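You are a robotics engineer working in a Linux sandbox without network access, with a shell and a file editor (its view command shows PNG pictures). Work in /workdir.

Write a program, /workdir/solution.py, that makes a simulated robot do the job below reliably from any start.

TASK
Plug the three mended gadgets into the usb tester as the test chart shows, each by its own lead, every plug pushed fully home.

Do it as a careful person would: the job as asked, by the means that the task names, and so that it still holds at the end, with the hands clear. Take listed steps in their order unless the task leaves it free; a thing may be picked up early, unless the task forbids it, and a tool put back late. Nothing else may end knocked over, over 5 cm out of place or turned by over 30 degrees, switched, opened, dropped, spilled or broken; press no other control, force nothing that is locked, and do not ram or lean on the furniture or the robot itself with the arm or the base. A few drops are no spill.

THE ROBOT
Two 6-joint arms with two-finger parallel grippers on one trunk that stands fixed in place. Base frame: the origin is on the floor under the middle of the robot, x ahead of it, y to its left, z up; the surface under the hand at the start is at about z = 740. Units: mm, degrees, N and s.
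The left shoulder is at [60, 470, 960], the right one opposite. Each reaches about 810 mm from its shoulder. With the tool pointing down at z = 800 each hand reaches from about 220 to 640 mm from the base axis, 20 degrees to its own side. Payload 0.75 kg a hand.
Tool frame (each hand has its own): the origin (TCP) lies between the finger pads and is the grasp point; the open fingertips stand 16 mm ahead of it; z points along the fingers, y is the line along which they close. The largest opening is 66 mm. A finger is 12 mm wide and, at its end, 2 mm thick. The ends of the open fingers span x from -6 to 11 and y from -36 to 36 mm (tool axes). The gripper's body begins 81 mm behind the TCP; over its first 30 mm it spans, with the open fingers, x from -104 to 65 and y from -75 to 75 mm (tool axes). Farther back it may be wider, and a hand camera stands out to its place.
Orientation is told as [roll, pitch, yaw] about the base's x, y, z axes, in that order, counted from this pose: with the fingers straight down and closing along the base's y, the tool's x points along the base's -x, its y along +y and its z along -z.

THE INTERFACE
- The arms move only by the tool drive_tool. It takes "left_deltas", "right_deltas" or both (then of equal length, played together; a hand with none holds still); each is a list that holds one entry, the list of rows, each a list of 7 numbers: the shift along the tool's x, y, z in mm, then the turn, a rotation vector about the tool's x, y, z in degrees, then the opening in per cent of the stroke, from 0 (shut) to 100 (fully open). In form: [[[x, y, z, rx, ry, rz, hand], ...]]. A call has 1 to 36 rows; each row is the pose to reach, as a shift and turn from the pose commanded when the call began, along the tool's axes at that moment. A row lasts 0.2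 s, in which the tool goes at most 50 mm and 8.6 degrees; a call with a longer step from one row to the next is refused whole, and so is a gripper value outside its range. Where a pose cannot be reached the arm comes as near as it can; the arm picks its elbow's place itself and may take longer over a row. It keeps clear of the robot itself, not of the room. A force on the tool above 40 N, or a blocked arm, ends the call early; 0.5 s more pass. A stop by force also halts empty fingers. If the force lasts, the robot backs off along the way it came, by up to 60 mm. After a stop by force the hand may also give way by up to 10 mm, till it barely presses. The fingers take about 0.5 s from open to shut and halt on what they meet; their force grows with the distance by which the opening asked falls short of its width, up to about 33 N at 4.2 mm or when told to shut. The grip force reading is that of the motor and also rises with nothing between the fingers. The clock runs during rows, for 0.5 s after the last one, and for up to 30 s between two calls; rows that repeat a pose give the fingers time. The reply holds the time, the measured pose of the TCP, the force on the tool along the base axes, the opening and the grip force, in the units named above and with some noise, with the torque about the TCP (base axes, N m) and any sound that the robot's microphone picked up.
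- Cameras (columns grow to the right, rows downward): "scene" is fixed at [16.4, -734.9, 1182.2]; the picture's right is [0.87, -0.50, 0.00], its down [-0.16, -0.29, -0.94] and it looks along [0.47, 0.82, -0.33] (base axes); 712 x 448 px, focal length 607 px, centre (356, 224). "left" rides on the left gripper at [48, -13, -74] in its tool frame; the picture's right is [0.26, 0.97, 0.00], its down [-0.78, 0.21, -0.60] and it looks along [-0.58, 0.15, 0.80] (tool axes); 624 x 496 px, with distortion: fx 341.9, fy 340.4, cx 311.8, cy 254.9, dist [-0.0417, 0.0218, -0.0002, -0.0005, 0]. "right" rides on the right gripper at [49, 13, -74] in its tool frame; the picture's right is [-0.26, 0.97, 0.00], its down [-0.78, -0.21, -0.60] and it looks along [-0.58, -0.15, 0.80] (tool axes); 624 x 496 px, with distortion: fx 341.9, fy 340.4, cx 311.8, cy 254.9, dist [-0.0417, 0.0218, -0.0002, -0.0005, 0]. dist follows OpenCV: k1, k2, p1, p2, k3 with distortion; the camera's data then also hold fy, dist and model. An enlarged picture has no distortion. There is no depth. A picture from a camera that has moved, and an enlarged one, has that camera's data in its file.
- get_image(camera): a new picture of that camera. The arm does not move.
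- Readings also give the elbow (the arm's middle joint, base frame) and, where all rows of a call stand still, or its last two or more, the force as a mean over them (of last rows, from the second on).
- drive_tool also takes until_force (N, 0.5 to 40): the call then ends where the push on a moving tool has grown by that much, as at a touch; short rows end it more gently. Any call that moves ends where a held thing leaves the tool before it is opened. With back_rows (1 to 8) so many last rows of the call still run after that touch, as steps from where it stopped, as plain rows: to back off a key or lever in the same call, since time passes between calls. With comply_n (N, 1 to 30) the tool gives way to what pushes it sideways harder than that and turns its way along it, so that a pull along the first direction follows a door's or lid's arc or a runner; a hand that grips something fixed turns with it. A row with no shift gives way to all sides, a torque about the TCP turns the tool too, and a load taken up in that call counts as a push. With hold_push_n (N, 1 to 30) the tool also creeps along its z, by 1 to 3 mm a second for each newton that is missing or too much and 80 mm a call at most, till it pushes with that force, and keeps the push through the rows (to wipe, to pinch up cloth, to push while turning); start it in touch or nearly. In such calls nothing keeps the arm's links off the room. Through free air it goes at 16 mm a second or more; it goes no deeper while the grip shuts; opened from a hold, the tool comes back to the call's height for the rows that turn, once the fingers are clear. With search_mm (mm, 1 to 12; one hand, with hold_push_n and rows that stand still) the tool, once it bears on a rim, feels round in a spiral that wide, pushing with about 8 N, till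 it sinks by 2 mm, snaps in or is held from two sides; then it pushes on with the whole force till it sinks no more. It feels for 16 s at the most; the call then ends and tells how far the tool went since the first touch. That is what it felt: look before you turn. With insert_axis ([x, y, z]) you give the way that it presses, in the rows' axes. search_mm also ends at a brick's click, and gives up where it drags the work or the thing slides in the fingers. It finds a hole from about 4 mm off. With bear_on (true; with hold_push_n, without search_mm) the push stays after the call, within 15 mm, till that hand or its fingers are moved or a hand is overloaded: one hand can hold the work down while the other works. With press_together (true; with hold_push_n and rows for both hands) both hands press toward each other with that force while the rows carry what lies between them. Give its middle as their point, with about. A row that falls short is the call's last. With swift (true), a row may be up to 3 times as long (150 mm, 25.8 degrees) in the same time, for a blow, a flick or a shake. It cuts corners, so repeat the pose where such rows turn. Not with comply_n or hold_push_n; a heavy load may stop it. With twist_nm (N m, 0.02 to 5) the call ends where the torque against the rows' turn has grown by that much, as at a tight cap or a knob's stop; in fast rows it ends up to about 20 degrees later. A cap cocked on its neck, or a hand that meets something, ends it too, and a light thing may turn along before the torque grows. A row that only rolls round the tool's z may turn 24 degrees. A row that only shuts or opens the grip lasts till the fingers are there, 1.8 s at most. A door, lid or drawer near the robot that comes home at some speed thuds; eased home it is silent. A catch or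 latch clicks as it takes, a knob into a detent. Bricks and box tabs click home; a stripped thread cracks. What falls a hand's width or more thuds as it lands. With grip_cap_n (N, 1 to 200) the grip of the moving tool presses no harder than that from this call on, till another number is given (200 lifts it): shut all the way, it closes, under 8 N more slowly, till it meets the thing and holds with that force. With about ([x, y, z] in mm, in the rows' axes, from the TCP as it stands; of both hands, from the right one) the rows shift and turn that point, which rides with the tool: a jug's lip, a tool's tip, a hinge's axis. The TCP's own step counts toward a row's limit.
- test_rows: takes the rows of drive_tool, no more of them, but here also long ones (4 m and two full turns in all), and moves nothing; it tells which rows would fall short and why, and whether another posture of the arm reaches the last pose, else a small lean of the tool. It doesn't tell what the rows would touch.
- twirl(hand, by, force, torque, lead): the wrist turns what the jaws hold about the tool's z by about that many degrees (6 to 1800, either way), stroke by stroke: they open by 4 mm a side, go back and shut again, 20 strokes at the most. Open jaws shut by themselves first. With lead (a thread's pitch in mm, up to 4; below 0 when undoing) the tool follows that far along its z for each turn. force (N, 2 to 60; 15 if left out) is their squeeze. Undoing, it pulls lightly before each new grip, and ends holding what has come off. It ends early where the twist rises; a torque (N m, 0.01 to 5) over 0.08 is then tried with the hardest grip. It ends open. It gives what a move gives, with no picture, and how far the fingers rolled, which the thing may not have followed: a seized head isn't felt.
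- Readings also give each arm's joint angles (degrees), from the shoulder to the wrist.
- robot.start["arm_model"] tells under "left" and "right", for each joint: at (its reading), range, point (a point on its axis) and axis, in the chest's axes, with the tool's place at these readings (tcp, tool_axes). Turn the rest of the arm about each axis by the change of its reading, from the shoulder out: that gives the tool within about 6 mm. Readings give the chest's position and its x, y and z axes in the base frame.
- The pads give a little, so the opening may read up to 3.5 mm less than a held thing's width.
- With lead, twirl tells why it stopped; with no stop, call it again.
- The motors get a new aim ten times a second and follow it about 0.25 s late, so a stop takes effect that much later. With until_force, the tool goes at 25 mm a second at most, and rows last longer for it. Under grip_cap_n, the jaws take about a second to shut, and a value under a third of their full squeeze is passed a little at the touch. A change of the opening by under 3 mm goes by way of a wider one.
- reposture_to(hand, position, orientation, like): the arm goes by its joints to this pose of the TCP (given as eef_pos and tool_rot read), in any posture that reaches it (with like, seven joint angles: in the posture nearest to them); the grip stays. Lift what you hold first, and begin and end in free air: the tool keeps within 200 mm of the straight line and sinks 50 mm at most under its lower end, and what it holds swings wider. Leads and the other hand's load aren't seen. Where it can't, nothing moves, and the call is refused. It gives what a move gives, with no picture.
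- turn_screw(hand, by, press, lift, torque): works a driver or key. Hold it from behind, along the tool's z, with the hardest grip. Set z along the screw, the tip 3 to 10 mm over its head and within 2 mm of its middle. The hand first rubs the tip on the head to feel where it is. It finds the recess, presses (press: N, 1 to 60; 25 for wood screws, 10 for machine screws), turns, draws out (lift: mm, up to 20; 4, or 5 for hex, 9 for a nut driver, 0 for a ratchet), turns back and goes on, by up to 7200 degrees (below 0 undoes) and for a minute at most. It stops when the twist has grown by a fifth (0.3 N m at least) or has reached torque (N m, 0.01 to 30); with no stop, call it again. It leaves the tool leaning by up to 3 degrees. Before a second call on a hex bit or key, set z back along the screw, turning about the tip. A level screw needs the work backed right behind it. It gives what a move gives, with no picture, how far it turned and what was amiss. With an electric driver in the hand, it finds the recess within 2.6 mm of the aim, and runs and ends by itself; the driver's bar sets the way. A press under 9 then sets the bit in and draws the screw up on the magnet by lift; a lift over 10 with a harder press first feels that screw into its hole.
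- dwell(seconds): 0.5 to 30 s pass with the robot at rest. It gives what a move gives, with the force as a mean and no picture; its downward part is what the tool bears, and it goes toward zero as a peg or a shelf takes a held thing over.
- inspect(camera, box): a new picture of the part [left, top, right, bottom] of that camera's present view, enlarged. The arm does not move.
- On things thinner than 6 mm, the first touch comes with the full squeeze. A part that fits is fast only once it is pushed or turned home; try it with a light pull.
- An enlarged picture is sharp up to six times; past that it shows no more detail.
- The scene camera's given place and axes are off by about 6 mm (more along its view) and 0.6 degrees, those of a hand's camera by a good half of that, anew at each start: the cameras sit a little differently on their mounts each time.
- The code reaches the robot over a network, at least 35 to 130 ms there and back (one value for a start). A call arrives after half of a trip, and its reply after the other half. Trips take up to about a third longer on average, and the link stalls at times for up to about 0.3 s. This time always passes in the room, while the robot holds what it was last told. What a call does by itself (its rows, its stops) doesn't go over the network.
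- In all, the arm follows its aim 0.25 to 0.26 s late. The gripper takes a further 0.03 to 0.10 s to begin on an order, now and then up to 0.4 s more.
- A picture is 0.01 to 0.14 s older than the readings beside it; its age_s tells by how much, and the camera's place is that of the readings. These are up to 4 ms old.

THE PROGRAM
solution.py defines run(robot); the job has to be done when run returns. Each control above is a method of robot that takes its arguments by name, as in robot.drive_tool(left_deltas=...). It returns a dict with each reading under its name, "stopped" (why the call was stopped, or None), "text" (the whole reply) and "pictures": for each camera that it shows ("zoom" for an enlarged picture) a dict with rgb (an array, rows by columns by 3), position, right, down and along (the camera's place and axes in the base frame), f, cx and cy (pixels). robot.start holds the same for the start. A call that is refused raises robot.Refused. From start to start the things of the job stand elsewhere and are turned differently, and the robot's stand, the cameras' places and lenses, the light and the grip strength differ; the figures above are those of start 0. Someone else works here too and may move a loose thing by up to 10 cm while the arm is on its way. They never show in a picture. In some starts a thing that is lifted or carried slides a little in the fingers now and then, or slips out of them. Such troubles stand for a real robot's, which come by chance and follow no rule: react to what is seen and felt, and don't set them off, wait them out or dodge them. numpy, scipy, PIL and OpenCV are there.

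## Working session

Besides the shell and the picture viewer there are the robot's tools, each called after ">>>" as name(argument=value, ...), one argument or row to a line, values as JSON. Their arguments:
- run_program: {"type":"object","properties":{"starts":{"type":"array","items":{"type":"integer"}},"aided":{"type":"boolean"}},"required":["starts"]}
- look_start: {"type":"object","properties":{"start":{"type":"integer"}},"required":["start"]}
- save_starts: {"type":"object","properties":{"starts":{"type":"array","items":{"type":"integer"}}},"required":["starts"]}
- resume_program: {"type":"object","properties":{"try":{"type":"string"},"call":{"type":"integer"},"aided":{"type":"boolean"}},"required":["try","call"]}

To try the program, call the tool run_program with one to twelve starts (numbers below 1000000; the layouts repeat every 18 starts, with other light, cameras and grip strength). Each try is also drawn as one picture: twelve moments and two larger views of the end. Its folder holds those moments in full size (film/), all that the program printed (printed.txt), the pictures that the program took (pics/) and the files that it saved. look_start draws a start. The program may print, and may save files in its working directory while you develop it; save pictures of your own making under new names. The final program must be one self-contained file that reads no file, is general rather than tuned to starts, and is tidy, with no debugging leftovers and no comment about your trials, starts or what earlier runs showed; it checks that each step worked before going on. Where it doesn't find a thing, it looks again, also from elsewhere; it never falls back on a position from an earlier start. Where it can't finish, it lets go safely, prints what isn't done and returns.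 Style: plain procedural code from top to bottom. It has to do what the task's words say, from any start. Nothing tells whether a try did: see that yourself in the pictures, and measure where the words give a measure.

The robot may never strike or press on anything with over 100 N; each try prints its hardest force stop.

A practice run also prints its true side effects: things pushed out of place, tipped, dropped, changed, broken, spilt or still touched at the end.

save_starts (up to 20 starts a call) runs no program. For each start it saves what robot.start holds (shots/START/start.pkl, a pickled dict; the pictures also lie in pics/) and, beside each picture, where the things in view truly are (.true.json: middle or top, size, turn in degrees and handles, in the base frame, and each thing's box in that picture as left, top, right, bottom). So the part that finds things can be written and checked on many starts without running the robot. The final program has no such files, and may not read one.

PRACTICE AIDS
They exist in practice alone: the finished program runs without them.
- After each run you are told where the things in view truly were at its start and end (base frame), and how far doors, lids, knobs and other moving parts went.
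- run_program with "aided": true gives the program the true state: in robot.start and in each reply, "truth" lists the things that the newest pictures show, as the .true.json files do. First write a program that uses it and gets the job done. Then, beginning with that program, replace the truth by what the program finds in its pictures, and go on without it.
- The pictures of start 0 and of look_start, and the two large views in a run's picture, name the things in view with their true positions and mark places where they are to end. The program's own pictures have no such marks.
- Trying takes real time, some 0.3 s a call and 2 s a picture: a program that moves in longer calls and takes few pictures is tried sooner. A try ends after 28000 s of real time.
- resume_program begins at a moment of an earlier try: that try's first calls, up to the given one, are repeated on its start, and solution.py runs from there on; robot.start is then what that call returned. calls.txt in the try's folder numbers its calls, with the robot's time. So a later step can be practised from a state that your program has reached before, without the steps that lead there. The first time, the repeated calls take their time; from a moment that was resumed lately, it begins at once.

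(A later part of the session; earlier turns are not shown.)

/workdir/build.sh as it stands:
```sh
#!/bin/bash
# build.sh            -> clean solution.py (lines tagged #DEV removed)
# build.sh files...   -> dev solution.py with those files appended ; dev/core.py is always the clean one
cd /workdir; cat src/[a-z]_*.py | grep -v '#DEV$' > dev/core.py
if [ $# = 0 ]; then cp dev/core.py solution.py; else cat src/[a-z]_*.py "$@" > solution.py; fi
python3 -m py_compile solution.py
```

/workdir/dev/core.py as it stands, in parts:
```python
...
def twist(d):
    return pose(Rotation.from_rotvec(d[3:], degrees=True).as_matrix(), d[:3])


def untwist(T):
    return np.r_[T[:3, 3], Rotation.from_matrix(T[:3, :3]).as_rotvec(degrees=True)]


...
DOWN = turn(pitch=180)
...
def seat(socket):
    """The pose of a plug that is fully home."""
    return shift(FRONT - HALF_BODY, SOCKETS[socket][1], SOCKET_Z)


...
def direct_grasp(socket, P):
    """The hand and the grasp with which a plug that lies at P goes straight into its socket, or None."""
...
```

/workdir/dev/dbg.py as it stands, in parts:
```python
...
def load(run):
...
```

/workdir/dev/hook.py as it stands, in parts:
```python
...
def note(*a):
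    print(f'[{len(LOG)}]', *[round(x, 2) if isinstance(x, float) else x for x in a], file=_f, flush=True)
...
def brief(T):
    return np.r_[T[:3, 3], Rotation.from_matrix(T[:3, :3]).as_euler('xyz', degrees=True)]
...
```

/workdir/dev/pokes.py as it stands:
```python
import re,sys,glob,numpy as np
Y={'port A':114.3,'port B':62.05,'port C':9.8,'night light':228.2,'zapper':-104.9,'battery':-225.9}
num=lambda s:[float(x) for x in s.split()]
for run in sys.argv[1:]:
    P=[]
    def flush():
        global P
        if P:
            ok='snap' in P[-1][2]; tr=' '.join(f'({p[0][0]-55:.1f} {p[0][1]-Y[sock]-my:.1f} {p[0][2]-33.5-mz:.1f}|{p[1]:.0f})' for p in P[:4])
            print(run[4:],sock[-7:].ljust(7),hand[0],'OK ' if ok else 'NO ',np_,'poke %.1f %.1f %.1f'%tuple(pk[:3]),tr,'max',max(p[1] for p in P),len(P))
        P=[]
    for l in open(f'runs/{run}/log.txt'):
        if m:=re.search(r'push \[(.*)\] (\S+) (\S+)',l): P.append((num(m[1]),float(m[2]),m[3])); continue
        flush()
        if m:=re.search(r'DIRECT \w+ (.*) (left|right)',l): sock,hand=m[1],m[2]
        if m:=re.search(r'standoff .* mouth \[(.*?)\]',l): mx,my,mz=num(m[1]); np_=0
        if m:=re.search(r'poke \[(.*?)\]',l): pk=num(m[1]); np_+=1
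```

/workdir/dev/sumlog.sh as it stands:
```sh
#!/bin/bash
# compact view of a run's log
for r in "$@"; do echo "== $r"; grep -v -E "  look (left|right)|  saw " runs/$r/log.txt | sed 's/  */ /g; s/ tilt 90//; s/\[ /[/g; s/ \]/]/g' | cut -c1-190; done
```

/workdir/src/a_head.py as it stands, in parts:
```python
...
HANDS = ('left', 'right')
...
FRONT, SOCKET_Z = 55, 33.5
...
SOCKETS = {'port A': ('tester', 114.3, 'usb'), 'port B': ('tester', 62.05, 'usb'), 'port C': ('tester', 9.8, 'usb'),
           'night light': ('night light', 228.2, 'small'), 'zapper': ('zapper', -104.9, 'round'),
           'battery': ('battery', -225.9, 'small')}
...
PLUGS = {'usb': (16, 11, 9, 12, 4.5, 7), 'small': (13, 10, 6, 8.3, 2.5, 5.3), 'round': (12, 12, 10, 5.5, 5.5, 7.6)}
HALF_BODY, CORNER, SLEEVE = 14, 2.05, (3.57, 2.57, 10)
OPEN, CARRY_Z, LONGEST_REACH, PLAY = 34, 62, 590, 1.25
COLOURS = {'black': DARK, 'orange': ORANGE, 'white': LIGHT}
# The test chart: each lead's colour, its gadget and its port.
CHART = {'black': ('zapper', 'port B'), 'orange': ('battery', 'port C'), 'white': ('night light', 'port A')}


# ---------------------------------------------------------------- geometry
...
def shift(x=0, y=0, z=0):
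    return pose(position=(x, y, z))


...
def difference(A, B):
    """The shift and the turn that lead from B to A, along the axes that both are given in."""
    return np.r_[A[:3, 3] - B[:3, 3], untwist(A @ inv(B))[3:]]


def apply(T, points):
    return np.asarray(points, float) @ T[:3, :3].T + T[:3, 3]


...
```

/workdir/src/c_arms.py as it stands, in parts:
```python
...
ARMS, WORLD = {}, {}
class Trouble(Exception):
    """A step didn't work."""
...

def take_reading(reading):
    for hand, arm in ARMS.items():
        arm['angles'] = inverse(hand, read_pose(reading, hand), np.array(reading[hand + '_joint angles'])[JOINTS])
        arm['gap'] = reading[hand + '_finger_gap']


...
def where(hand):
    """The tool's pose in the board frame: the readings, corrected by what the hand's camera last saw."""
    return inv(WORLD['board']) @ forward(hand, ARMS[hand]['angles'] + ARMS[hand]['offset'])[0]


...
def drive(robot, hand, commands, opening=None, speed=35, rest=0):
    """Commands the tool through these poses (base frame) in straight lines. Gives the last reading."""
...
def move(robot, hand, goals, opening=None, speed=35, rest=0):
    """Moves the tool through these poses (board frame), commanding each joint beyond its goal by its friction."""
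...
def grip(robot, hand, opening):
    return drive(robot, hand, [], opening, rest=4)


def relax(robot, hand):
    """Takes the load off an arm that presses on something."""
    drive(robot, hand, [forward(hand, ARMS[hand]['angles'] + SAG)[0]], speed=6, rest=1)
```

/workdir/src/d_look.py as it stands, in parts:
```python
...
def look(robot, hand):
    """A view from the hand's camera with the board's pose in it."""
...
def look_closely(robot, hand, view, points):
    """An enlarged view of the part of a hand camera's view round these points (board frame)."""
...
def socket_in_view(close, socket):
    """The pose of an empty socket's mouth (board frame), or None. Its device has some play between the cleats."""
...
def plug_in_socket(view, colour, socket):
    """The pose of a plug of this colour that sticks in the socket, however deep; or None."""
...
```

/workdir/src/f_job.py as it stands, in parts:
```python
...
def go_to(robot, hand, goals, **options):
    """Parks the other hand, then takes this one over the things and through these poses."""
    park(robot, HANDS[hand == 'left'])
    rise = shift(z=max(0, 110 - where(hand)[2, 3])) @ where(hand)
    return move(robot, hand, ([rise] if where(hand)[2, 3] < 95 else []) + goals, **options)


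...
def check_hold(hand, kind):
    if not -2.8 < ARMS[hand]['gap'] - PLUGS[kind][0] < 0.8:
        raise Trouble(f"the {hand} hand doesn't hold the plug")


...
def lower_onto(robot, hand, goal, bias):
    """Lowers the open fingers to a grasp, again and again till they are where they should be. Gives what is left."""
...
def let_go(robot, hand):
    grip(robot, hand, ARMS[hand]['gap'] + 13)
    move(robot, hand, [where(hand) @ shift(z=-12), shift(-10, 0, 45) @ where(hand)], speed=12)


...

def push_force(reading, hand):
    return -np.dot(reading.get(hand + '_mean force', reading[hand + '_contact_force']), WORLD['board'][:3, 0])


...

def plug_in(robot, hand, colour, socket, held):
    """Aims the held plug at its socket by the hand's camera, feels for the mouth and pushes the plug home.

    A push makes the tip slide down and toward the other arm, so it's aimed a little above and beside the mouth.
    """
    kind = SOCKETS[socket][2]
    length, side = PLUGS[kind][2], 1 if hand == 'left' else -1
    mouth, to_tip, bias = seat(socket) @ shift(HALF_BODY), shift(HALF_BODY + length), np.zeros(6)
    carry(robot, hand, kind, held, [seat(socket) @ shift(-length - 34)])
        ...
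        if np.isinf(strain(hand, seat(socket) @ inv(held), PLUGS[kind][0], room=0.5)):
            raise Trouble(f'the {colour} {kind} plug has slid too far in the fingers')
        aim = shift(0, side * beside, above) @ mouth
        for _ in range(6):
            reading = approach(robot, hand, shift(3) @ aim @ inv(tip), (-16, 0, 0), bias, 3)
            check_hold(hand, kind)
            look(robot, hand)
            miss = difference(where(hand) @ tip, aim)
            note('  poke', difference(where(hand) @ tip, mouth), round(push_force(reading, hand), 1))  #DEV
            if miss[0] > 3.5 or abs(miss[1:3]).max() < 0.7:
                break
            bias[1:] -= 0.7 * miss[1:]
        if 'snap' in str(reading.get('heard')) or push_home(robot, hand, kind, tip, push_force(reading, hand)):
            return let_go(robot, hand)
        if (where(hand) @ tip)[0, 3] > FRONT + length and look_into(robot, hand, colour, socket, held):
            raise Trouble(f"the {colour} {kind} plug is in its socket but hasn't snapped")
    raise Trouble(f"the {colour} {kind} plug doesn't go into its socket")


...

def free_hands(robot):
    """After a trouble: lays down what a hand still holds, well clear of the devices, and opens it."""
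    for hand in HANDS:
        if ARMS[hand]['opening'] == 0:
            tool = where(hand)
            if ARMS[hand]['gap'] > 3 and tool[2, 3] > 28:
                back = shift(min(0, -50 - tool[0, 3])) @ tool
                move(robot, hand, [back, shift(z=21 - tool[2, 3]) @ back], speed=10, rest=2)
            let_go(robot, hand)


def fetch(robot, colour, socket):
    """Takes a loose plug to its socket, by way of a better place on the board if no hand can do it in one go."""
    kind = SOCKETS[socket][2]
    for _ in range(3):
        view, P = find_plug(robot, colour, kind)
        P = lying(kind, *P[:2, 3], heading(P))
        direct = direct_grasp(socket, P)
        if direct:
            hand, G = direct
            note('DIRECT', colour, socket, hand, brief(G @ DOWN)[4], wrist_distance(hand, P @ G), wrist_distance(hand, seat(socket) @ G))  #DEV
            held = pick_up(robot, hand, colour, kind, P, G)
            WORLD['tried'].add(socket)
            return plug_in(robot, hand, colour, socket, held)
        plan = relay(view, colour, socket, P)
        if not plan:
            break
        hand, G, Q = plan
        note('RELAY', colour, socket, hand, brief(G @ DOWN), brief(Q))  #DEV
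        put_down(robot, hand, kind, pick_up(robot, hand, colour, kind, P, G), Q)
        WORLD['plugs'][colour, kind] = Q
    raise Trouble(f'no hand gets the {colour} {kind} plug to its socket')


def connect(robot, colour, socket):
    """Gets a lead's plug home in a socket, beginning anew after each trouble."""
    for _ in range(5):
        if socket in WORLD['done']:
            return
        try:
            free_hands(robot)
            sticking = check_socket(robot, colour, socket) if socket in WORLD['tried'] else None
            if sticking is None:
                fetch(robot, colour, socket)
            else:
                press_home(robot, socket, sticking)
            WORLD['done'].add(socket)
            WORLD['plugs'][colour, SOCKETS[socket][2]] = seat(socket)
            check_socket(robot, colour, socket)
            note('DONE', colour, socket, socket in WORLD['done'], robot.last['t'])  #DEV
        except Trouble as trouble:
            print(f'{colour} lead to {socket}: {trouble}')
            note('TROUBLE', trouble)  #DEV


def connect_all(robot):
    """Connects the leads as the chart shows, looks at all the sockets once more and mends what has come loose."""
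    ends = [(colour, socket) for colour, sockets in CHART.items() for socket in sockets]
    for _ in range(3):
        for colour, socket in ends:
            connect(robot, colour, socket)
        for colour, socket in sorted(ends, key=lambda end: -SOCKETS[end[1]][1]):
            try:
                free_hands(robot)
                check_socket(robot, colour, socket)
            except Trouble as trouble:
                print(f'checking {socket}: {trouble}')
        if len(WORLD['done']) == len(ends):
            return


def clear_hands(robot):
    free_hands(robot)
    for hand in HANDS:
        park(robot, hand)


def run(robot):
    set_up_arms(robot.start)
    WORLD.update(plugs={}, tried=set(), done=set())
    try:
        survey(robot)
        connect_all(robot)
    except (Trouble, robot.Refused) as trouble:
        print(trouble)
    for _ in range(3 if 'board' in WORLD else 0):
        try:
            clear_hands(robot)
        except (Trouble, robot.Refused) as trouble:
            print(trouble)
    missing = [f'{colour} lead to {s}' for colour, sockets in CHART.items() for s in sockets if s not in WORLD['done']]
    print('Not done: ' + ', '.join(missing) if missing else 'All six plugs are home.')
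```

```bash
cd /workdir && python3 - <<'E'
def sub(p,a,b):
    s=open(p).read(); assert s.count(a)==1,(p,a,s.count(a)); open(p,'w').write(s.replace(a,b))
def between(p,a,b,new):
    s=open(p).read(); i=s.index(a); j=s.index(b,i); open(p,'w').write(s[:i]+new+s[j:])
p='src/f_job.py'
sub('src/c_arms.py',"        take_reading(reading)\n        arm['command']","        take_reading(reading)\n        WORLD['sounds'] += str(reading.get('heard', ''))\n        arm['command']")
between(p,'def push_force','def plug_in(','''def force_on(hand, reading):
    """The force on the tool along the board's axes."""
    return np.dot(reading.get(hand + '_mean force', reading[hand + '_contact_force']), WORLD['board'][:3, :3])


def push_home(robot, hand, kind, tip, friction):
    """Pushes step by step till the plug snaps in, slides off or won't go on. Tells whether it snapped."""
    begin, snapped = (where(hand) @ tip)[:3, 3], False
    for _ in range(16):
        check_hold(hand, kind)
        reading = drive(robot, hand, [shift(*2.5 * WORLD['board'][:3, 0]) @ ARMS[hand]['command']], speed=1.3, rest=2)
        at, force, snapped = (where(hand) @ tip)[:3, 3], force_on(hand, reading), 'snap' in str(reading.get('heard'))
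        depth, aside = at[0] - FRONT - PLAY, norm(at[1:] - begin[1:])
        note('  push', at, round(friction[0] - force[0], 1), reading.get('heard'), round(norm(force)))  #DEV
        if snapped or friction[0] - force[0] > np.clip(9 + 3 * depth, 9, 20) or norm(force) > HARDEST_PUSH \\
                or depth > PLUGS[kind][2] + 6 or aside > 3 + max(depth, 0):
            break
    relax(robot, hand)
    return snapped


''')
sub(p,"round(push_force(reading, hand), 1))","force_on(hand, reading).round())")
between(p,"        if 'snap' in str(reading.get('heard')) or push_home","def free_hands",'''        if 'snap' in str(reading.get('heard')) or push_home(robot, hand, kind, tip, force_on(hand, reading)):
            return
    raise Trouble(f"the {colour} {kind} plug doesn't go into its socket")


def check_socket(robot, colour, socket):
    """Looks at a socket, which no longer counts as done if it's empty. Gives the pose of the plug in it, or None."""
    hand, G = direct_grasp(socket, seat(socket))
    above = shift(-40, 0, 45) @ seat(socket) @ G
    if norm(difference(where(hand), above)) < 50:
        move(robot, hand, [above], opening=OPEN, rest=1)
    else:
        go_to(robot, hand, [shift(z=30) @ above, above], opening=OPEN, rest=1)
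    view = look(robot, hand)
    P = plug_in_socket(view, colour, socket)
    if P is None and socket in WORLD['done']:
        close = look_closely(robot, hand, view, apply(seat(socket), [(HALF_BODY, 0, 0)]))
        if socket_in_view(close, socket) is not None:
            WORLD['done'].discard(socket)
    return P


def press_home(robot, socket, P):
    """Grips a plug that sticks in its socket at P and pushes it on. Tells whether it snapped."""
    kind, (hand, G) = SOCKETS[socket][2], direct_grasp(socket, seat(socket))
    upright = shift(*P[:3, 3])
    move(robot, hand, [shift(z=25) @ upright @ G], speed=15)
    lower_onto(robot, hand, upright @ G, np.zeros(6))
    friction = force_on(hand, grip(robot, hand, 0)) - [4, 0, 0]
    return push_home(robot, hand, kind, inv(where(hand)) @ upright @ shift(HALF_BODY + PLUGS[kind][2]), friction)


''')
between(p,"def free_hands","def fetch",'''def free_hands(robot, lay_down=True):
    """Opens a hand that is shut. A plug that it holds is first laid down, well clear of the devices."""
    for hand in HANDS:
        if ARMS[hand]['opening'] == 0:
            tool = where(hand)
            if lay_down and ARMS[hand]['gap'] > 3 and tool[2, 3] > 28:
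                back = shift(min(0, -50 - tool[0, 3])) @ tool
                move(robot, hand, [back, shift(z=21 - tool[2, 3]) @ back], speed=10, rest=2)
            let_go(robot, hand)


''')
between(p,"def connect(","def clear_hands",'''def connect(robot, colour, socket):
    """Gets a lead's plug home in a socket, beginning anew after each trouble."""
    for _ in range(5):
        snaps = WORLD['sounds'].count('snap')
        try:
            free_hands(robot)
            sticking = check_socket(robot, colour, socket) if socket in WORLD['tried'] else None
            if sticking is None:
                fetch(robot, colour, socket)
            elif not press_home(robot, socket, sticking):
                raise Trouble("the plug doesn't go fully home")
        except Trouble as trouble:
            print(f'{colour} lead to {socket}: {trouble}')
            note('TROUBLE', trouble)  #DEV
        if WORLD['sounds'].count('snap') > snaps:
            WORLD['done'].add(socket)
            WORLD['plugs'][colour, SOCKETS[socket][2]] = seat(socket)
            note('DONE', colour, socket, robot.last['t'])  #DEV
            return free_hands(robot, lay_down=False)


def check_all(robot):
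    """Looks at each socket. If more plugs were heard to come loose than are missing, presses them till all is well."""
    for pressing in (False, True):
        for colour, socket in sorted(ENDS, key=lambda end: -SOCKETS[end[1]][1]):
            loose = len(WORLD['done']) - WORLD['sounds'].count('snap') + WORLD['sounds'].count('pop')
            if socket not in WORLD['done'] or pressing and loose <= 0:
                continue
            try:
                P = check_socket(robot, colour, socket)
                if pressing and P is not None:
                    press_home(robot, socket, P)
            except Trouble as trouble:
                print(f'checking {socket}: {trouble}')
                note('TROUBLE', trouble)  #DEV
            free_hands(robot, lay_down=False)


def connect_all(robot):
    """Connects the leads as the chart shows, checks them and connects again what isn't home."""
    for _ in range(3):
        for colour, socket in ENDS:
            if socket not in WORLD['done']:
                connect(robot, colour, socket)
        free_hands(robot)
        check_all(robot)
        if len(WORLD['done']) == len(ENDS):
            return


''')
sub(p,"tried=set(), done=set())","tried=set(), done=set(), sounds='')")
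sub(p,"for colour, sockets in CHART.items() for s in sockets if s not in WORLD['done']]","for colour, s in ENDS if s not in WORLD['done']]")
sub('src/a_head.py',"'white': ('night light', 'port A')}\n","'white': ('night light', 'port A')}\nENDS = [(colour, socket) for colour, sockets in CHART.items() for socket in sockets]\n")
sub('src/a_head.py',"OPEN, CARRY_Z, LONGEST_REACH, PLAY = 34, 62, 590, 1.25","OPEN, CARRY_Z, LONGEST_REACH, PLAY, HARDEST_PUSH = 34, 62, 590, 1.25, 33")
E
./build.sh dev/hook.py; sed -n '/^def connect(/,$p' src/f_job.py | head -5
```

```text
def connect(robot, colour, socket):
    """Gets a lead's plug home in a socket, beginning anew after each trouble."""
    for _ in range(5):
        snaps = WORLD['sounds'].count('snap')
        try:
```

>>> run_program(
  starts=[7,8,9,10,11,12,13,15],
  aided=true,
)

```text
start 7: the program ran to its end; ended at 563 s after 240 calls; force stops 0; side effects: none; picture: runs/011_start7/film.png
truly, at the start (base frame, mm): white lead middle [317.0, -24.0, 754.0]; white small plug middle [321.0, 171.0, 757.0], turned -1.0 degrees; white usb plug middle [313.0, -220.0, 757.0], turned 179.0 degrees; orange lead middle [366.0, -55.0, 754.0]; orange usb plug middle [371.0, 156.0, 757.0], turned -1.0 degrees; orange small plug middle [362.0, -265.0, 757.0], turned 179.0 degrees; black lead middle [416.0, -36.0, 754.0]; black usb plug middle [421.0, 160.0, 757.0], turned -1.0 degrees; black round plug middle [413.0, -233.0, 758.0], turned 179.0 degrees; blue battery pack middle [542.0, -275.0, 778.0], turned -91.0 degrees; pocket bug zapper middle [545.0, -154.0, 804.0], turned -91.0 degrees; folded blue shirt middle [391.0, -475.0, 771.0], turned -89.0 degrees; folded blue shirt middle [390.0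, -483.0, 750.0], turned -91.0 degrees; brown work board middle [452.0, -47.0, 752.0], turned -91.0 degrees; usb tester middle [548.0, 13.0, 787.0], turned -91.0 degrees; wooden night light middle [546.0, 179.0, 806.0], turned -91.0 degrees
truly, at the end (base frame, mm): white lead middle [395.0, 132.0, 768.0]; white small plug middle [497.0, 180.0, 786.0], turned -93.0 degrees; white usb plug middle [496.0, 66.0, 785.0], turned -91.0 degrees; orange lead middle [396.0, -151.0, 767.0]; orange usb plug middle [494.0, -38.0, 786.0], turned -91.0 degrees; orange small plug middle [488.0, -273.0, 786.0], turned -91.0 degrees; black lead middle [398.0, -65.0, 768.0]; black usb plug middle [495.0, 14.0, 786.0], turned -91.0 degrees; black round plug middle [491.0, -152.0, 786.0], turned -91.0 degrees; folded blue shirt middle [391.0, -475.0, 771.0], turned -89.0 degrees; folded blue shirt middle [390.0, -483.0, 750.0], turned -91.0 degrees; green football shirt middle [502.0, 367.0, 776.0]; white wash tub middle [500.0, 365.0, 775.0], turned -90.0 degrees; blue battery pack middle [544.0, -275.0, 778.0], turned -91.0 degrees; wooden night light middle [548.0, 179.0, 806.0], turned -91.0 degrees; pocket bug zapper middle [546.0, -153.0, 804.0], turned -91.0 degrees
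black lead to port B: the black usb plug has slid too far in the fingers
All six plugs are home.

start 8: the program ran to its end; ended at 617 s after 235 calls; force stops 0; side effects: none; picture: runs/011_start8/film.png
truly, at the start (base frame, mm): white lead middle [305.0, -29.0, 754.0]; white small plug middle [312.0, 166.0, 757.0], turned -2.0 degrees; white usb plug middle [299.0, -225.0, 757.0], turned 178.0 degrees; orange lead middle [354.0, -61.0, 754.0]; orange usb plug middle [362.0, 151.0, 757.0], turned -2.0 degrees; orange small plug middle [347.0, -271.0, 757.0], turned 178.0 degrees; black lead middle [404.0, -42.0, 754.0]; black usb plug middle [412.0, 154.0, 757.0], turned -2.0 degrees; black round plug middle [398.0, -239.0, 758.0], turned 178.0 degrees; pocket bug zapper middle [531.0, -162.0, 804.0], turned -92.0 degrees; blue battery pack middle [527.0, -283.0, 778.0], turned -92.0 degrees; usb tester middle [537.0, 5.0, 787.0], turned -92.0 degrees; brown work board middle [440.0, -53.0, 752.0], turned -92.0 degrees; wooden night light middle [538.0, 171.0, 806.0], turned -92.0 degrees; folded blue shirt middle [391.0, -475.0, 771.0], turned -89.0 degrees; folded blue shirt middle [390.0, -483.0, 750.0], turned -91.0 degrees
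truly, at the end (base frame, mm): white lead middle [386.0, 125.0, 768.0]; white small plug middle [489.0, 172.0, 786.0], turned -93.0 degrees; white usb plug middle [486.0, 58.0, 786.0], turned -92.0 degrees; orange lead middle [382.0, -157.0, 767.0]; orange usb plug middle [483.0, -46.0, 786.0], turned -91.0 degrees; orange small plug middle [473.0, -280.0, 785.0], turned -92.0 degrees; black lead middle [389.0, -63.0, 768.0]; black usb plug middle [484.0, 6.0, 786.0], turned -93.0 degrees; black round plug middle [478.0, -160.0, 786.0], turned -92.0 degrees; folded blue shirt middle [391.0, -475.0, 771.0], turned -89.0 degrees; folded blue shirt middle [390.0, -483.0, 750.0], turned -91.0 degrees; green football shirt middle [502.0, 367.0, 776.0]; white wash tub middle [500.0, 365.0, 775.0], turned -90.0 degrees; blue battery pack middle [528.0, -283.0, 778.0], turned -92.0 degrees; pocket bug zapper middle [533.0, -162.0, 804.0], turned -92.0 degrees; wooden night light middle [540.0, 171.0, 806.0], turned -92.0 degrees
All six plugs are home.

start 9: the program ran to its end; ended at 561 s after 211 calls; force stops 0; side effects: none; picture: runs/011_start9/film.png
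truly, at the start (base frame, mm): white lead middle [265.0, -133.0, 754.0]; white small plug middle [270.0, 62.0, 757.0], turned -1.0 degrees; white usb plug middle [261.0, -329.0, 757.0], turned 179.0 degrees; orange lead middle [314.0, -164.0, 754.0]; orange usb plug middle [319.0, 47.0, 757.0], turned -1.0 degrees; orange small plug middle [310.0, -374.0, 757.0], turned 179.0 degrees; black lead middle [364.0, -145.0, 754.0]; black usb plug middle [369.0, 51.0, 757.0], turned -1.0 degrees; black round plug middle [360.0, -342.0, 758.0], turned 179.0 degrees; blue battery pack middle [490.0, -384.0, 778.0], turned -91.0 degrees; folded blue shirt middle [341.0, -575.0, 771.0], turned -89.0 degrees; pocket bug zapper middle [492.0, -263.0, 804.0], turned -91.0 degrees; wooden night light middle [495.0, 70.0, 806.0], turned -91.0 degrees; usb tester middle [496.0, -96.0, 787.0], turned -91.0 degrees; brown work board middle [400.0, -156.0, 752.0], turned -91.0 degrees; red football shirt middle [618.0, -568.0, 776.0]
truly, at the end (base frame, mm): white lead middle [344.0, 22.0, 770.0]; white small plug middle [446.0, 70.0, 786.0], turned -91.0 degrees; white usb plug middle [445.0, -42.0, 787.0], turned -91.0 degrees; orange lead middle [344.0, -260.0, 767.0]; orange usb plug middle [442.0, -146.0, 786.0], turned -91.0 degrees; orange small plug middle [435.0, -382.0, 785.0], turned -92.0 degrees; black lead middle [350.0, -168.0, 768.0]; black usb plug middle [443.0, -94.0, 786.0], turned -92.0 degrees; black round plug middle [440.0, -262.0, 786.0], turned -91.0 degrees; blue battery pack middle [491.0, -384.0, 778.0], turned -91.0 degrees; green football shirt middle [452.0, 267.0, 776.0]; pocket bug zapper middle [494.0, -263.0, 804.0], turned -91.0 degrees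; folded blue shirt middle [341.0, -575.0, 771.0], turned -89.0 degrees; white wash tub middle [450.0, 265.0, 775.0], turned -90.0 degrees; folded blue shirt middle [340.0, -583.0, 750.0], turned -91.0 degrees; brown work board middle [401.0, -156.0, 752.0], turned -91.0 degrees
All six plugs are home.

start 10: the program ran to its end; ended at 492 s after 219 calls; force stops 0; side effects: none; picture: runs/011_start10/film.png
truly, at the start (base frame, mm): white lead middle [342.0, -31.0, 754.0]; white small plug middle [343.0, 165.0, 757.0], turned 0.0 degrees; white usb plug middle [341.0, -227.0, 757.0], turned 180.0 degrees; orange lead middle [391.0, -61.0, 754.0]; orange usb plug middle [393.0, 151.0, 757.0], turned 0.0 degrees; orange small plug middle [391.0, -271.0, 757.0], turned 180.0 degrees; black lead middle [441.0, -41.0, 754.0]; black usb plug middle [443.0, 155.0, 757.0], turned 0.0 degrees; black round plug middle [441.0, -238.0, 758.0], turned 180.0 degrees; pocket bug zapper middle [571.0, -157.0, 804.0], turned -90.0 degrees; brown work board middle [477.0, -51.0, 752.0], turned -90.0 degrees; blue battery pack middle [571.0, -278.0, 778.0], turned -90.0 degrees; wooden night light middle [568.0, 176.0, 806.0], turned -90.0 degrees; usb tester middle [572.0, 10.0, 787.0], turned -90.0 degrees; folded blue shirt middle [441.0, -475.0, 771.0], turned -89.0 degrees
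truly, at the end (base frame, mm): white lead middle [417.0, 126.0, 768.0]; white small plug middle [518.0, 176.0, 786.0], turned -91.0 degrees; white usb plug middle [518.0, 62.0, 786.0], turned -90.0 degrees; orange lead middle [422.0, -156.0, 767.0]; orange usb plug middle [518.0, -42.0, 786.0], turned -89.0 degrees; orange small plug middle [516.0, -277.0, 785.0], turned -91.0 degrees; black lead middle [425.0, -68.0, 768.0]; black usb plug middle [519.0, 10.0, 786.0], turned -90.0 degrees; folded blue shirt middle [441.0, -475.0, 771.0], turned -89.0 degrees; folded blue shirt middle [440.0, -483.0, 750.0], turned -91.0 degrees; green football shirt middle [552.0, 367.0, 776.0]; white wash tub middle [550.0, 365.0, 775.0], turned -90.0 degrees; blue battery pack middle [572.0, -278.0, 778.0], turned -90.0 degrees; wooden night light middle [569.0, 176.0, 806.0], turned -90.0 degrees; pocket bug zapper middle [573.0, -156.0, 804.0], turned -90.0 degrees; brown work board middle [478.0, -51.0, 752.0], turned -90.0 degrees
All six plugs are home.

start 11: the program ran to its end; ended at 591 s after 219 calls; force stops 0; side effects: none; picture: runs/011_start11/film.png
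truly, at the start (base frame, mm): white lead middle [312.0, -32.0, 754.0]; white small plug middle [304.0, 163.0, 757.0], turned 2.0 degrees; white usb plug middle [319.0, -228.0, 757.0], turned -178.0 degrees; orange lead middle [362.0, -60.0, 754.0]; orange usb plug middle [355.0, 151.0, 757.0], turned 2.0 degrees; orange small plug middle [371.0, -270.0, 757.0], turned -178.0 degrees; black lead middle [411.0, -38.0, 754.0]; black usb plug middle [404.0, 158.0, 757.0], turned 2.0 degrees; black round plug middle [420.0, -235.0, 758.0], turned -178.0 degrees; brown work board middle [447.0, -47.0, 752.0], turned -88.0 degrees; usb tester middle [540.0, 19.0, 787.0], turned -88.0 degrees; wooden night light middle [528.0, 185.0, 806.0], turned -88.0 degrees; pocket bug zapper middle [546.0, -148.0, 804.0], turned -88.0 degrees; blue battery pack middle [551.0, -269.0, 778.0], turned -88.0 degrees; folded blue shirt middle [391.0, -475.0, 771.0], turned -89.0 degrees
truly, at the end (base frame, mm): white lead middle [381.0, 128.0, 768.0]; white small plug middle [480.0, 182.0, 785.0], turned -89.0 degrees; white usb plug middle [485.0, 67.0, 786.0], turned -87.0 degrees; orange lead middle [399.0, -151.0, 767.0]; orange usb plug middle [490.0, -36.0, 786.0], turned -87.0 degrees; orange small plug middle [497.0, -271.0, 785.0], turned -88.0 degrees; black lead middle [395.0, -71.0, 767.0]; black usb plug middle [488.0, 16.0, 786.0], turned -88.0 degrees; black round plug middle [494.0, -150.0, 786.0], turned -88.0 degrees; folded blue shirt middle [391.0, -475.0, 771.0], turned -89.0 degrees; folded blue shirt middle [390.0, -483.0, 750.0], turned -91.0 degrees; green football shirt middle [502.0, 367.0, 776.0]; white wash tub middle [500.0, 365.0, 775.0], turned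 -90.0 degrees; blue battery pack middle [553.0, -269.0, 778.0], turned -88.0 degrees; wooden night light middle [531.0, 184.0, 806.0], turned -88.0 degrees; pocket bug zapper middle [548.0, -148.0, 804.0], turned -88.0 degrees
All six plugs are home.

start 12: the program ran to its end; ended at 507 s after 213 calls; force stops 0; side effects: none; picture: runs/011_start12/film.png
truly, at the start (base frame, mm): white lead middle [344.0, -26.0, 754.0]; white small plug middle [345.0, 169.0, 757.0], turned 0.0 degrees; white usb plug middle [343.0, -223.0, 757.0], turned 180.0 degrees; orange lead middle [393.0, -57.0, 754.0]; orange usb plug middle [395.0, 155.0, 757.0], turned 0.0 degrees; orange small plug middle [393.0, -267.0, 757.0], turned 180.0 degrees; black lead middle [443.0, -36.0, 754.0]; black usb plug middle [445.0, 160.0, 757.0], turned 0.0 degrees; black round plug middle [443.0, -233.0, 758.0], turned 180.0 degrees; wooden night light middle [570.0, 181.0, 806.0], turned -90.0 degrees; usb tester middle [574.0, 15.0, 787.0], turned -90.0 degrees; brown work board middle [479.0, -47.0, 752.0], turned -90.0 degrees; pocket bug zapper middle [574.0, -152.0, 804.0], turned -90.0 degrees; green football shirt middle [552.0, 367.0, 776.0]; white wash tub middle [550.0, 365.0, 775.0], turned -90.0 degrees; blue battery pack middle [573.0, -273.0, 778.0], turned -90.0 degrees
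truly, at the end (base frame, mm): white lead middle [420.0, 131.0, 769.0]; white small plug middle [521.0, 181.0, 785.0], turned -91.0 degrees; white usb plug middle [521.0, 66.0, 786.0], turned -90.0 degrees; orange lead middle [425.0, -150.0, 767.0]; orange usb plug middle [521.0, -38.0, 786.0], turned -90.0 degrees; orange small plug middle [518.0, -272.0, 785.0], turned -91.0 degrees; black lead middle [428.0, -59.0, 768.0]; black usb plug middle [521.0, 15.0, 786.0], turned -92.0 degrees; black round plug middle [521.0, -152.0, 786.0], turned -90.0 degrees; folded blue shirt middle [441.0, -475.0, 771.0], turned -89.0 degrees; folded blue shirt middle [440.0, -483.0, 750.0], turned -91.0 degrees; green football shirt middle [552.0, 367.0, 776.0]; white wash tub middle [550.0, 365.0, 775.0], turned -90.0 degrees; blue battery pack middle [574.0, -273.0, 778.0], turned -90.0 degrees; wooden night light middle [572.0, 180.0, 806.0], turned -90.0 degrees; pocket bug zapper middle [575.0, -152.0, 804.0], turned -90.0 degrees
All six plugs are home.

start 13: the program ran to its end; ended at 479 s after 215 calls; force stops 0; side effects: none; picture: runs/011_start13/film.png
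truly, at the start (base frame, mm): white lead middle [296.0, -26.0, 754.0]; white small plug middle [295.0, 169.0, 757.0], turned 0.0 degrees; white usb plug middle [297.0, -222.0, 757.0], turned -180.0 degrees; orange lead middle [346.0, -56.0, 754.0]; orange usb plug middle [345.0, 156.0, 757.0], turned 0.0 degrees; orange small plug middle [348.0, -266.0, 757.0], turned -180.0 degrees; black lead middle [396.0, -35.0, 754.0]; black usb plug middle [395.0, 161.0, 757.0], turned 0.0 degrees; black round plug middle [397.0, -232.0, 758.0], turned -180.0 degrees; wooden night light middle [520.0, 183.0, 806.0], turned -90.0 degrees; usb tester middle [526.0, 17.0, 787.0], turned -90.0 degrees; pocket bug zapper middle [527.0, -150.0, 804.0], turned -90.0 degrees; brown work board middle [431.0, -45.0, 752.0], turned -90.0 degrees; blue battery pack middle [528.0, -271.0, 778.0], turned -90.0 degrees; green football shirt middle [502.0, 367.0, 776.0]; white wash tub middle [500.0, 365.0, 775.0], turned -90.0 degrees
truly, at the end (base frame, mm): white lead middle [370.0, 131.0, 769.0]; white small plug middle [471.0, 182.0, 786.0], turned -90.0 degrees; white usb plug middle [473.0, 68.0, 786.0], turned -89.0 degrees; orange lead middle [378.0, -151.0, 767.0]; orange usb plug middle [473.0, -35.0, 786.0], turned -89.0 degrees; orange small plug middle [473.0, -271.0, 785.0], turned -90.0 degrees; black lead middle [381.0, -59.0, 768.0]; black usb plug middle [473.0, 17.0, 786.0], turned -90.0 degrees; black round plug middle [474.0, -150.0, 786.0], turned -90.0 degrees; folded blue shirt middle [391.0, -475.0, 771.0], turned -89.0 degrees; folded blue shirt middle [390.0, -483.0, 750.0], turned -91.0 degrees; green football shirt middle [502.0, 367.0, 776.0]; white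 wash tub middle [500.0, 365.0, 775.0], turned -90.0 degrees; blue battery pack middle [529.0, -271.0, 778.0], turned -90.0 degrees; wooden night light middle [522.0, 183.0, 806.0], turned -90.0 degrees; pocket bug zapper middle [529.0, -149.0, 804.0], turned -90.0 degrees
All six plugs are home.

start 15: the program ran to its end; ended at 483 s after 212 calls; force stops 0; side effects: none; picture: runs/011_start15/film.png
truly, at the start (base frame, mm): white lead middle [309.0, -25.0, 754.0]; white small plug middle [315.0, 170.0, 757.0], turned -2.0 degrees; white usb plug middle [303.0, -221.0, 757.0], turned 178.0 degrees; orange lead middle [357.0, -57.0, 754.0]; orange usb plug middle [364.0, 155.0, 757.0], turned -2.0 degrees; orange small plug middle [351.0, -267.0, 757.0], turned 178.0 degrees; black lead middle [407.0, -38.0, 754.0]; black usb plug middle [414.0, 158.0, 757.0], turned -2.0 degrees; black round plug middle [402.0, -235.0, 758.0], turned 178.0 degrees; blue battery pack middle [531.0, -278.0, 778.0], turned -92.0 degrees; pocket bug zapper middle [535.0, -157.0, 804.0], turned -92.0 degrees; brown work board middle [443.0, -49.0, 752.0], turned -92.0 degrees; usb tester middle [540.0, 10.0, 787.0], turned -92.0 degrees; folded blue shirt middle [391.0, -475.0, 771.0], turned -89.0 degrees; wooden night light middle [540.0, 176.0, 806.0], turned -92.0 degrees; folded blue shirt middle [390.0, -483.0, 750.0], turned -91.0 degrees
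truly, at the end (base frame, mm): white lead middle [388.0, 131.0, 768.0]; white small plug middle [490.0, 178.0, 785.0], turned -94.0 degrees; white usb plug middle [488.0, 63.0, 786.0], turned -92.0 degrees; orange lead middle [386.0, -149.0, 768.0]; orange usb plug middle [485.0, -40.0, 786.0], turned -91.0 degrees; orange small plug middle [476.0, -275.0, 785.0], turned -92.0 degrees; black lead middle [387.0, -69.0, 767.0]; black usb plug middle [486.0, 12.0, 786.0], turned -92.0 degrees; black round plug middle [481.0, -155.0, 786.0], turned -92.0 degrees; folded blue shirt middle [391.0, -475.0, 771.0], turned -89.0 degrees; folded blue shirt middle [390.0, -483.0, 750.0], turned -91.0 degrees; green football shirt middle [502.0, 367.0, 776.0]; white wash tub middle [500.0, 365.0, 775.0], turned -90.0 degrees; blue battery pack middle [533.0, -278.0, 778.0], turned -92.0 degrees; wooden night light middle [541.0, 176.0, 806.0], turned -92.0 degrees; pocket bug zapper middle [536.0, -157.0, 804.0], turned -92.0 degrees
All six plugs are home.
```

```bash
cd /workdir; cat > dev/stat.py <<'E'
import re,sys,glob,numpy as np
num=lambda s:np.array([float(x) for x in s.split()])
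for d in sorted(sum((glob.glob(f'runs/{a}_*') for a in sys.argv[1:]),[])):
    try: L=open(d+'/log.txt').read()
    except Exception: continue
    f=lambda p:re.findall(p,L)
    looks=[float(x) for x in f(r'look \w+ (\S+)')]; held=f(r'held (\S+) (\S+) slip \[(.*?)\]')
    big=[(num(h[2]).round(0).astype(int).tolist()) for h in held if abs(num(h[2])[:3]).max()>3 or abs(num(h[2])[3:]).max()>5]
    print(d[5:],'push',len(f('standoff')),'relay',len(f('RELAY')),'Fmax',max(int(x) for x in f(r'push .* (\d+)\n')),'look>=%.2f'%min(looks),'held>=%.2f'%min(float(h[1]) for h in held),
      'hole>=%.2f'%min(float(x) for x in f(r'standoff.*?\] (\S+) bias')),'close>=%.2f'%min(float(x) for x in f(r'close (\S+)')),'sock>=%.2f'%min([float(x) for x in f(r'in socket \D+ ([\d.]+)')]+[9]),
      'mount',[round(float(x),2) for x in f(r'mount \w+ (\S+)')],*[k for k in f('LOOK FAILED|WIDE|MISS|TROUBLE.*|TEXT.*|Traceback')],*big)
E
python3 dev/stat.py 011; python3 dev/pokes.py $(cd runs; ls -d 011*) | grep NO | cut -c1-150
```

```text
011_start10 push 6 relay 1 Fmax 28 look>=0.37 held>=0.25 hole>=0.56 close>=0.58 sock>=0.51 mount [0.89, 0.94] [-2, 0, 4, 0, -2, 0] [1, 0, -1, 0, -10, 0]
011_start11 push 6 relay 1 Fmax 27 look>=0.31 held>=0.24 hole>=0.81 close>=0.63 sock>=0.46 mount [0.93, 0.97] [3, 1, -1, 0, -2, 0]
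011_start12 push 6 relay 2 Fmax 30 look>=0.36 held>=0.27 hole>=0.58 close>=0.67 sock>=0.50 mount [0.9, 0.93] [-3, 0, 1, 0, 7, -1]
011_start13 push 6 relay 1 Fmax 27 look>=0.37 held>=0.27 hole>=0.70 close>=0.61 sock>=0.51 mount [0.87, 0.93]
011_start15 push 6 relay 1 Fmax 27 look>=0.37 held>=0.27 hole>=0.89 close>=0.62 sock>=0.53 mount [0.81, 0.96]
011_start7 push 7 relay 1 Fmax 28 look>=0.34 held>=0.26 hole>=0.84 close>=0.63 sock>=0.14 mount [0.87, 0.8] TROUBLE the black usb plug has slid too far in the fingers [0, 0, -5, 0, -22, 0]
011_start8 push 7 relay 1 Fmax 33 look>=0.30 held>=0.26 hole>=0.97 close>=0.66 sock>=0.47 mount [0.91, 0.84]
011_start9 push 6 relay 0 Fmax 25 look>=0.33 held>=0.25 hole>=0.53 close>=0.61 sock>=0.47 mount [0.89, 0.95]
start8 port B  l NO  4 poke 1.2 0.2 0.1 (1.3 -0.5 -0.0|1) (1.7 -0.8 -0.1|5) (1.8 -0.7 -0.4|7) (2.0 -0.9 -0.5|9) max 15.6 6
```

```bash
cd /workdir && cat > dev/jumps.py <<'E'
import sys,glob,pickle,numpy as np,re
for d in sorted(sum((glob.glob(f'runs/{a}_*') for a in sys.argv[1:]),[])):
    try: D=pickle.load(open(d+'/log.pkl','rb'))
    except Exception: continue
    L=open(d+'/log.txt').read(); col=[(int(m[1]),m[2]) for m in re.finditer(r'\[(\d+)\] (?:DIRECT|RELAY) (\w+)',L)]
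    last={t['name']:(0,np.array(t['centre'])) for t in D['start'].get('truth',[])}; out=[]; heldat={}
    for n,(name,kw,r,st) in enumerate(D['log']):
        c=([x[1] for x in col if x[0]<=n] or [''])[-1]
        if any(a['opening']==0 for a in st['arms'].values()): heldat[c]=n
        for t in r.get('truth',[]):
            k=t['name']; p=np.array(t['centre'])
            if 'shirt' in k or 'lead' in k: continue
            if k in last and np.linalg.norm(p-last[k][1])>4 and heldat.get(k.split()[0],-9)<last[k][0]-1: out.append(f"{k}@{last[k][0]}-{n} {(p-last[k][1]).round()}")
            last[k]=(n,p)
    print(d[5:],*out)
E
python3 dev/jumps.py 008 009 010 011; dev/sumlog.sh 011_start7 | sed -n '/DIRECT black port B/,/DONE black port B/p' | grep -v push | cut -c1-150
```

```text
008_start1
008_start4
009_start0
009_start14
009_start2
009_start5
010_start3
010_start6
011_start10
011_start11
011_start12
011_start13
011_start15
011_start7
011_start8
011_start9
[45] DIRECT black port B left -30.0 548.86 561.06
[48] close 0.84 [-35.61 207.3 5.35 -0.06 0.01 89.64] truth [-35. 207. 5.] 90 [752.0, 763.0] bias [1.39 -0.65 1.43 -0.27 -0.46 -0.05]
[49] down [0.93 -2.55 2.15 -0.68 -0.44 -0.09]
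[50] down [-1.27 -0.66 -0.49 -0.05 0.3 0.05]
[53] held 15.0 0.36 slip [1.13 0.55 -1.3 0.95 -1.86 0.36]
[53] gripped [1.56 0.55 -0.8 0.95 -1.86 0.36]
[59] held 14.9 0.32 slip [0.11 -0.12 -5.06 -0.07 -21.59 -0.1]
[59] standoff port B mouth [-0.64 -0.13 0.04] 0.99 bias [2.25 -0.04 2.16 0.1 -0.73 -0.04] tip [-15.87 0.04 3.89 -0.54 -21.26 -0.16]
[59] TROUBLE the black usb plug has slid too far in the fingers
[64] in socket port B 0.14 [-0.97 0.25 -1.6 -0.37 -6.11 -0.72]
[68] DIRECT black port B left -35.0 499.97 551.67
[71] close 0.84 [-43.25 64.51 5.08 0.43 -0.04 -3.12] truth [-43. 65. 6.] -3 [752.0, 763.0] bias [0.2 -0.21 0.17 -0.04 -0.05 0.01]
[72] down [0.79 0.11 0.83 -0. -0.02 0.06]
[75] held 14.9 0.32 slip [-0.66 0.34 -0.96 0.14 -0.15 -0.76]
[75] gripped [-1.17 0.34 -1.79 0.14 -0.15 -0.76]
[80] held 14.8 0.3 slip [0.17 0.06 -0.08 0.11 -0.23 0.36]
[80] standoff port B mouth [-0.04 0.23 -0.01] 0.86 bias [1.87 -0.19 1.51 -0.09 -0.36 -0.29] tip [-16.23 0.64 -0.73 0.09 0.07 0.64]
[82] poke [0.67 -0.43 0.28 0.02 0.57 -0.11] [-8. 10. 2.]
[84] poke [0.58 0.28 0.29 -0.24 -0.04 -0.35] [-8. 10. 2.]
[91] DONE black port B 197.4
```

```bash
cd /workdir && cat > dev/faults.py <<'E'

# ---- development: drops at random moments
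_drive = drive
FAULT = {'left': 4, 'rng': None}
def drive(robot, hand, commands, opening=None, speed=35, rest=0):
    arm = ARMS[hand]
    if FAULT['rng'] is None: FAULT['rng'] = np.random.default_rng(int(abs(robot.start['left_eef_pos'][0] * 10 + robot.start['right_eef_pos'][1] * 1000)))
    rng = FAULT['rng']
    if FAULT['left'] and arm['opening'] == 0 and opening is None and arm['gap'] > 3 and commands and rng.random() < {20: .3, 3: .07, 1.3: .05}.get(speed, 0):
        FAULT['left'] -= 1
        k = rng.integers(1, len(commands)) if len(commands) > 1 else 0
        before = commands[k - 1] if k else arm['command']
        r = _drive(robot, hand, commands[:k] + [before @ twist(untwist(inv(before) @ commands[k]) * rng.random())], None, speed, 1)
        if 'snap' in str(r.get('heard')): return r
        note('FAULT', speed, brief(where(hand) @ DOWN))
        _drive(robot, hand, [], arm['gap'] + 8, rest=6)
        if speed != 1.3: _drive(robot, hand, [], 0, rest=4)
        else:
            _drive(robot, hand, [arm['command'] @ shift(z=-25)], speed=8, rest=1); _drive(robot, hand, [], 0, rest=4)
        raise Trouble('fake slip')
    return _drive(robot, hand, commands, opening, speed, rest)
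E
./build.sh dev/hook.py dev/faults.py
```

```text
(no output)
```

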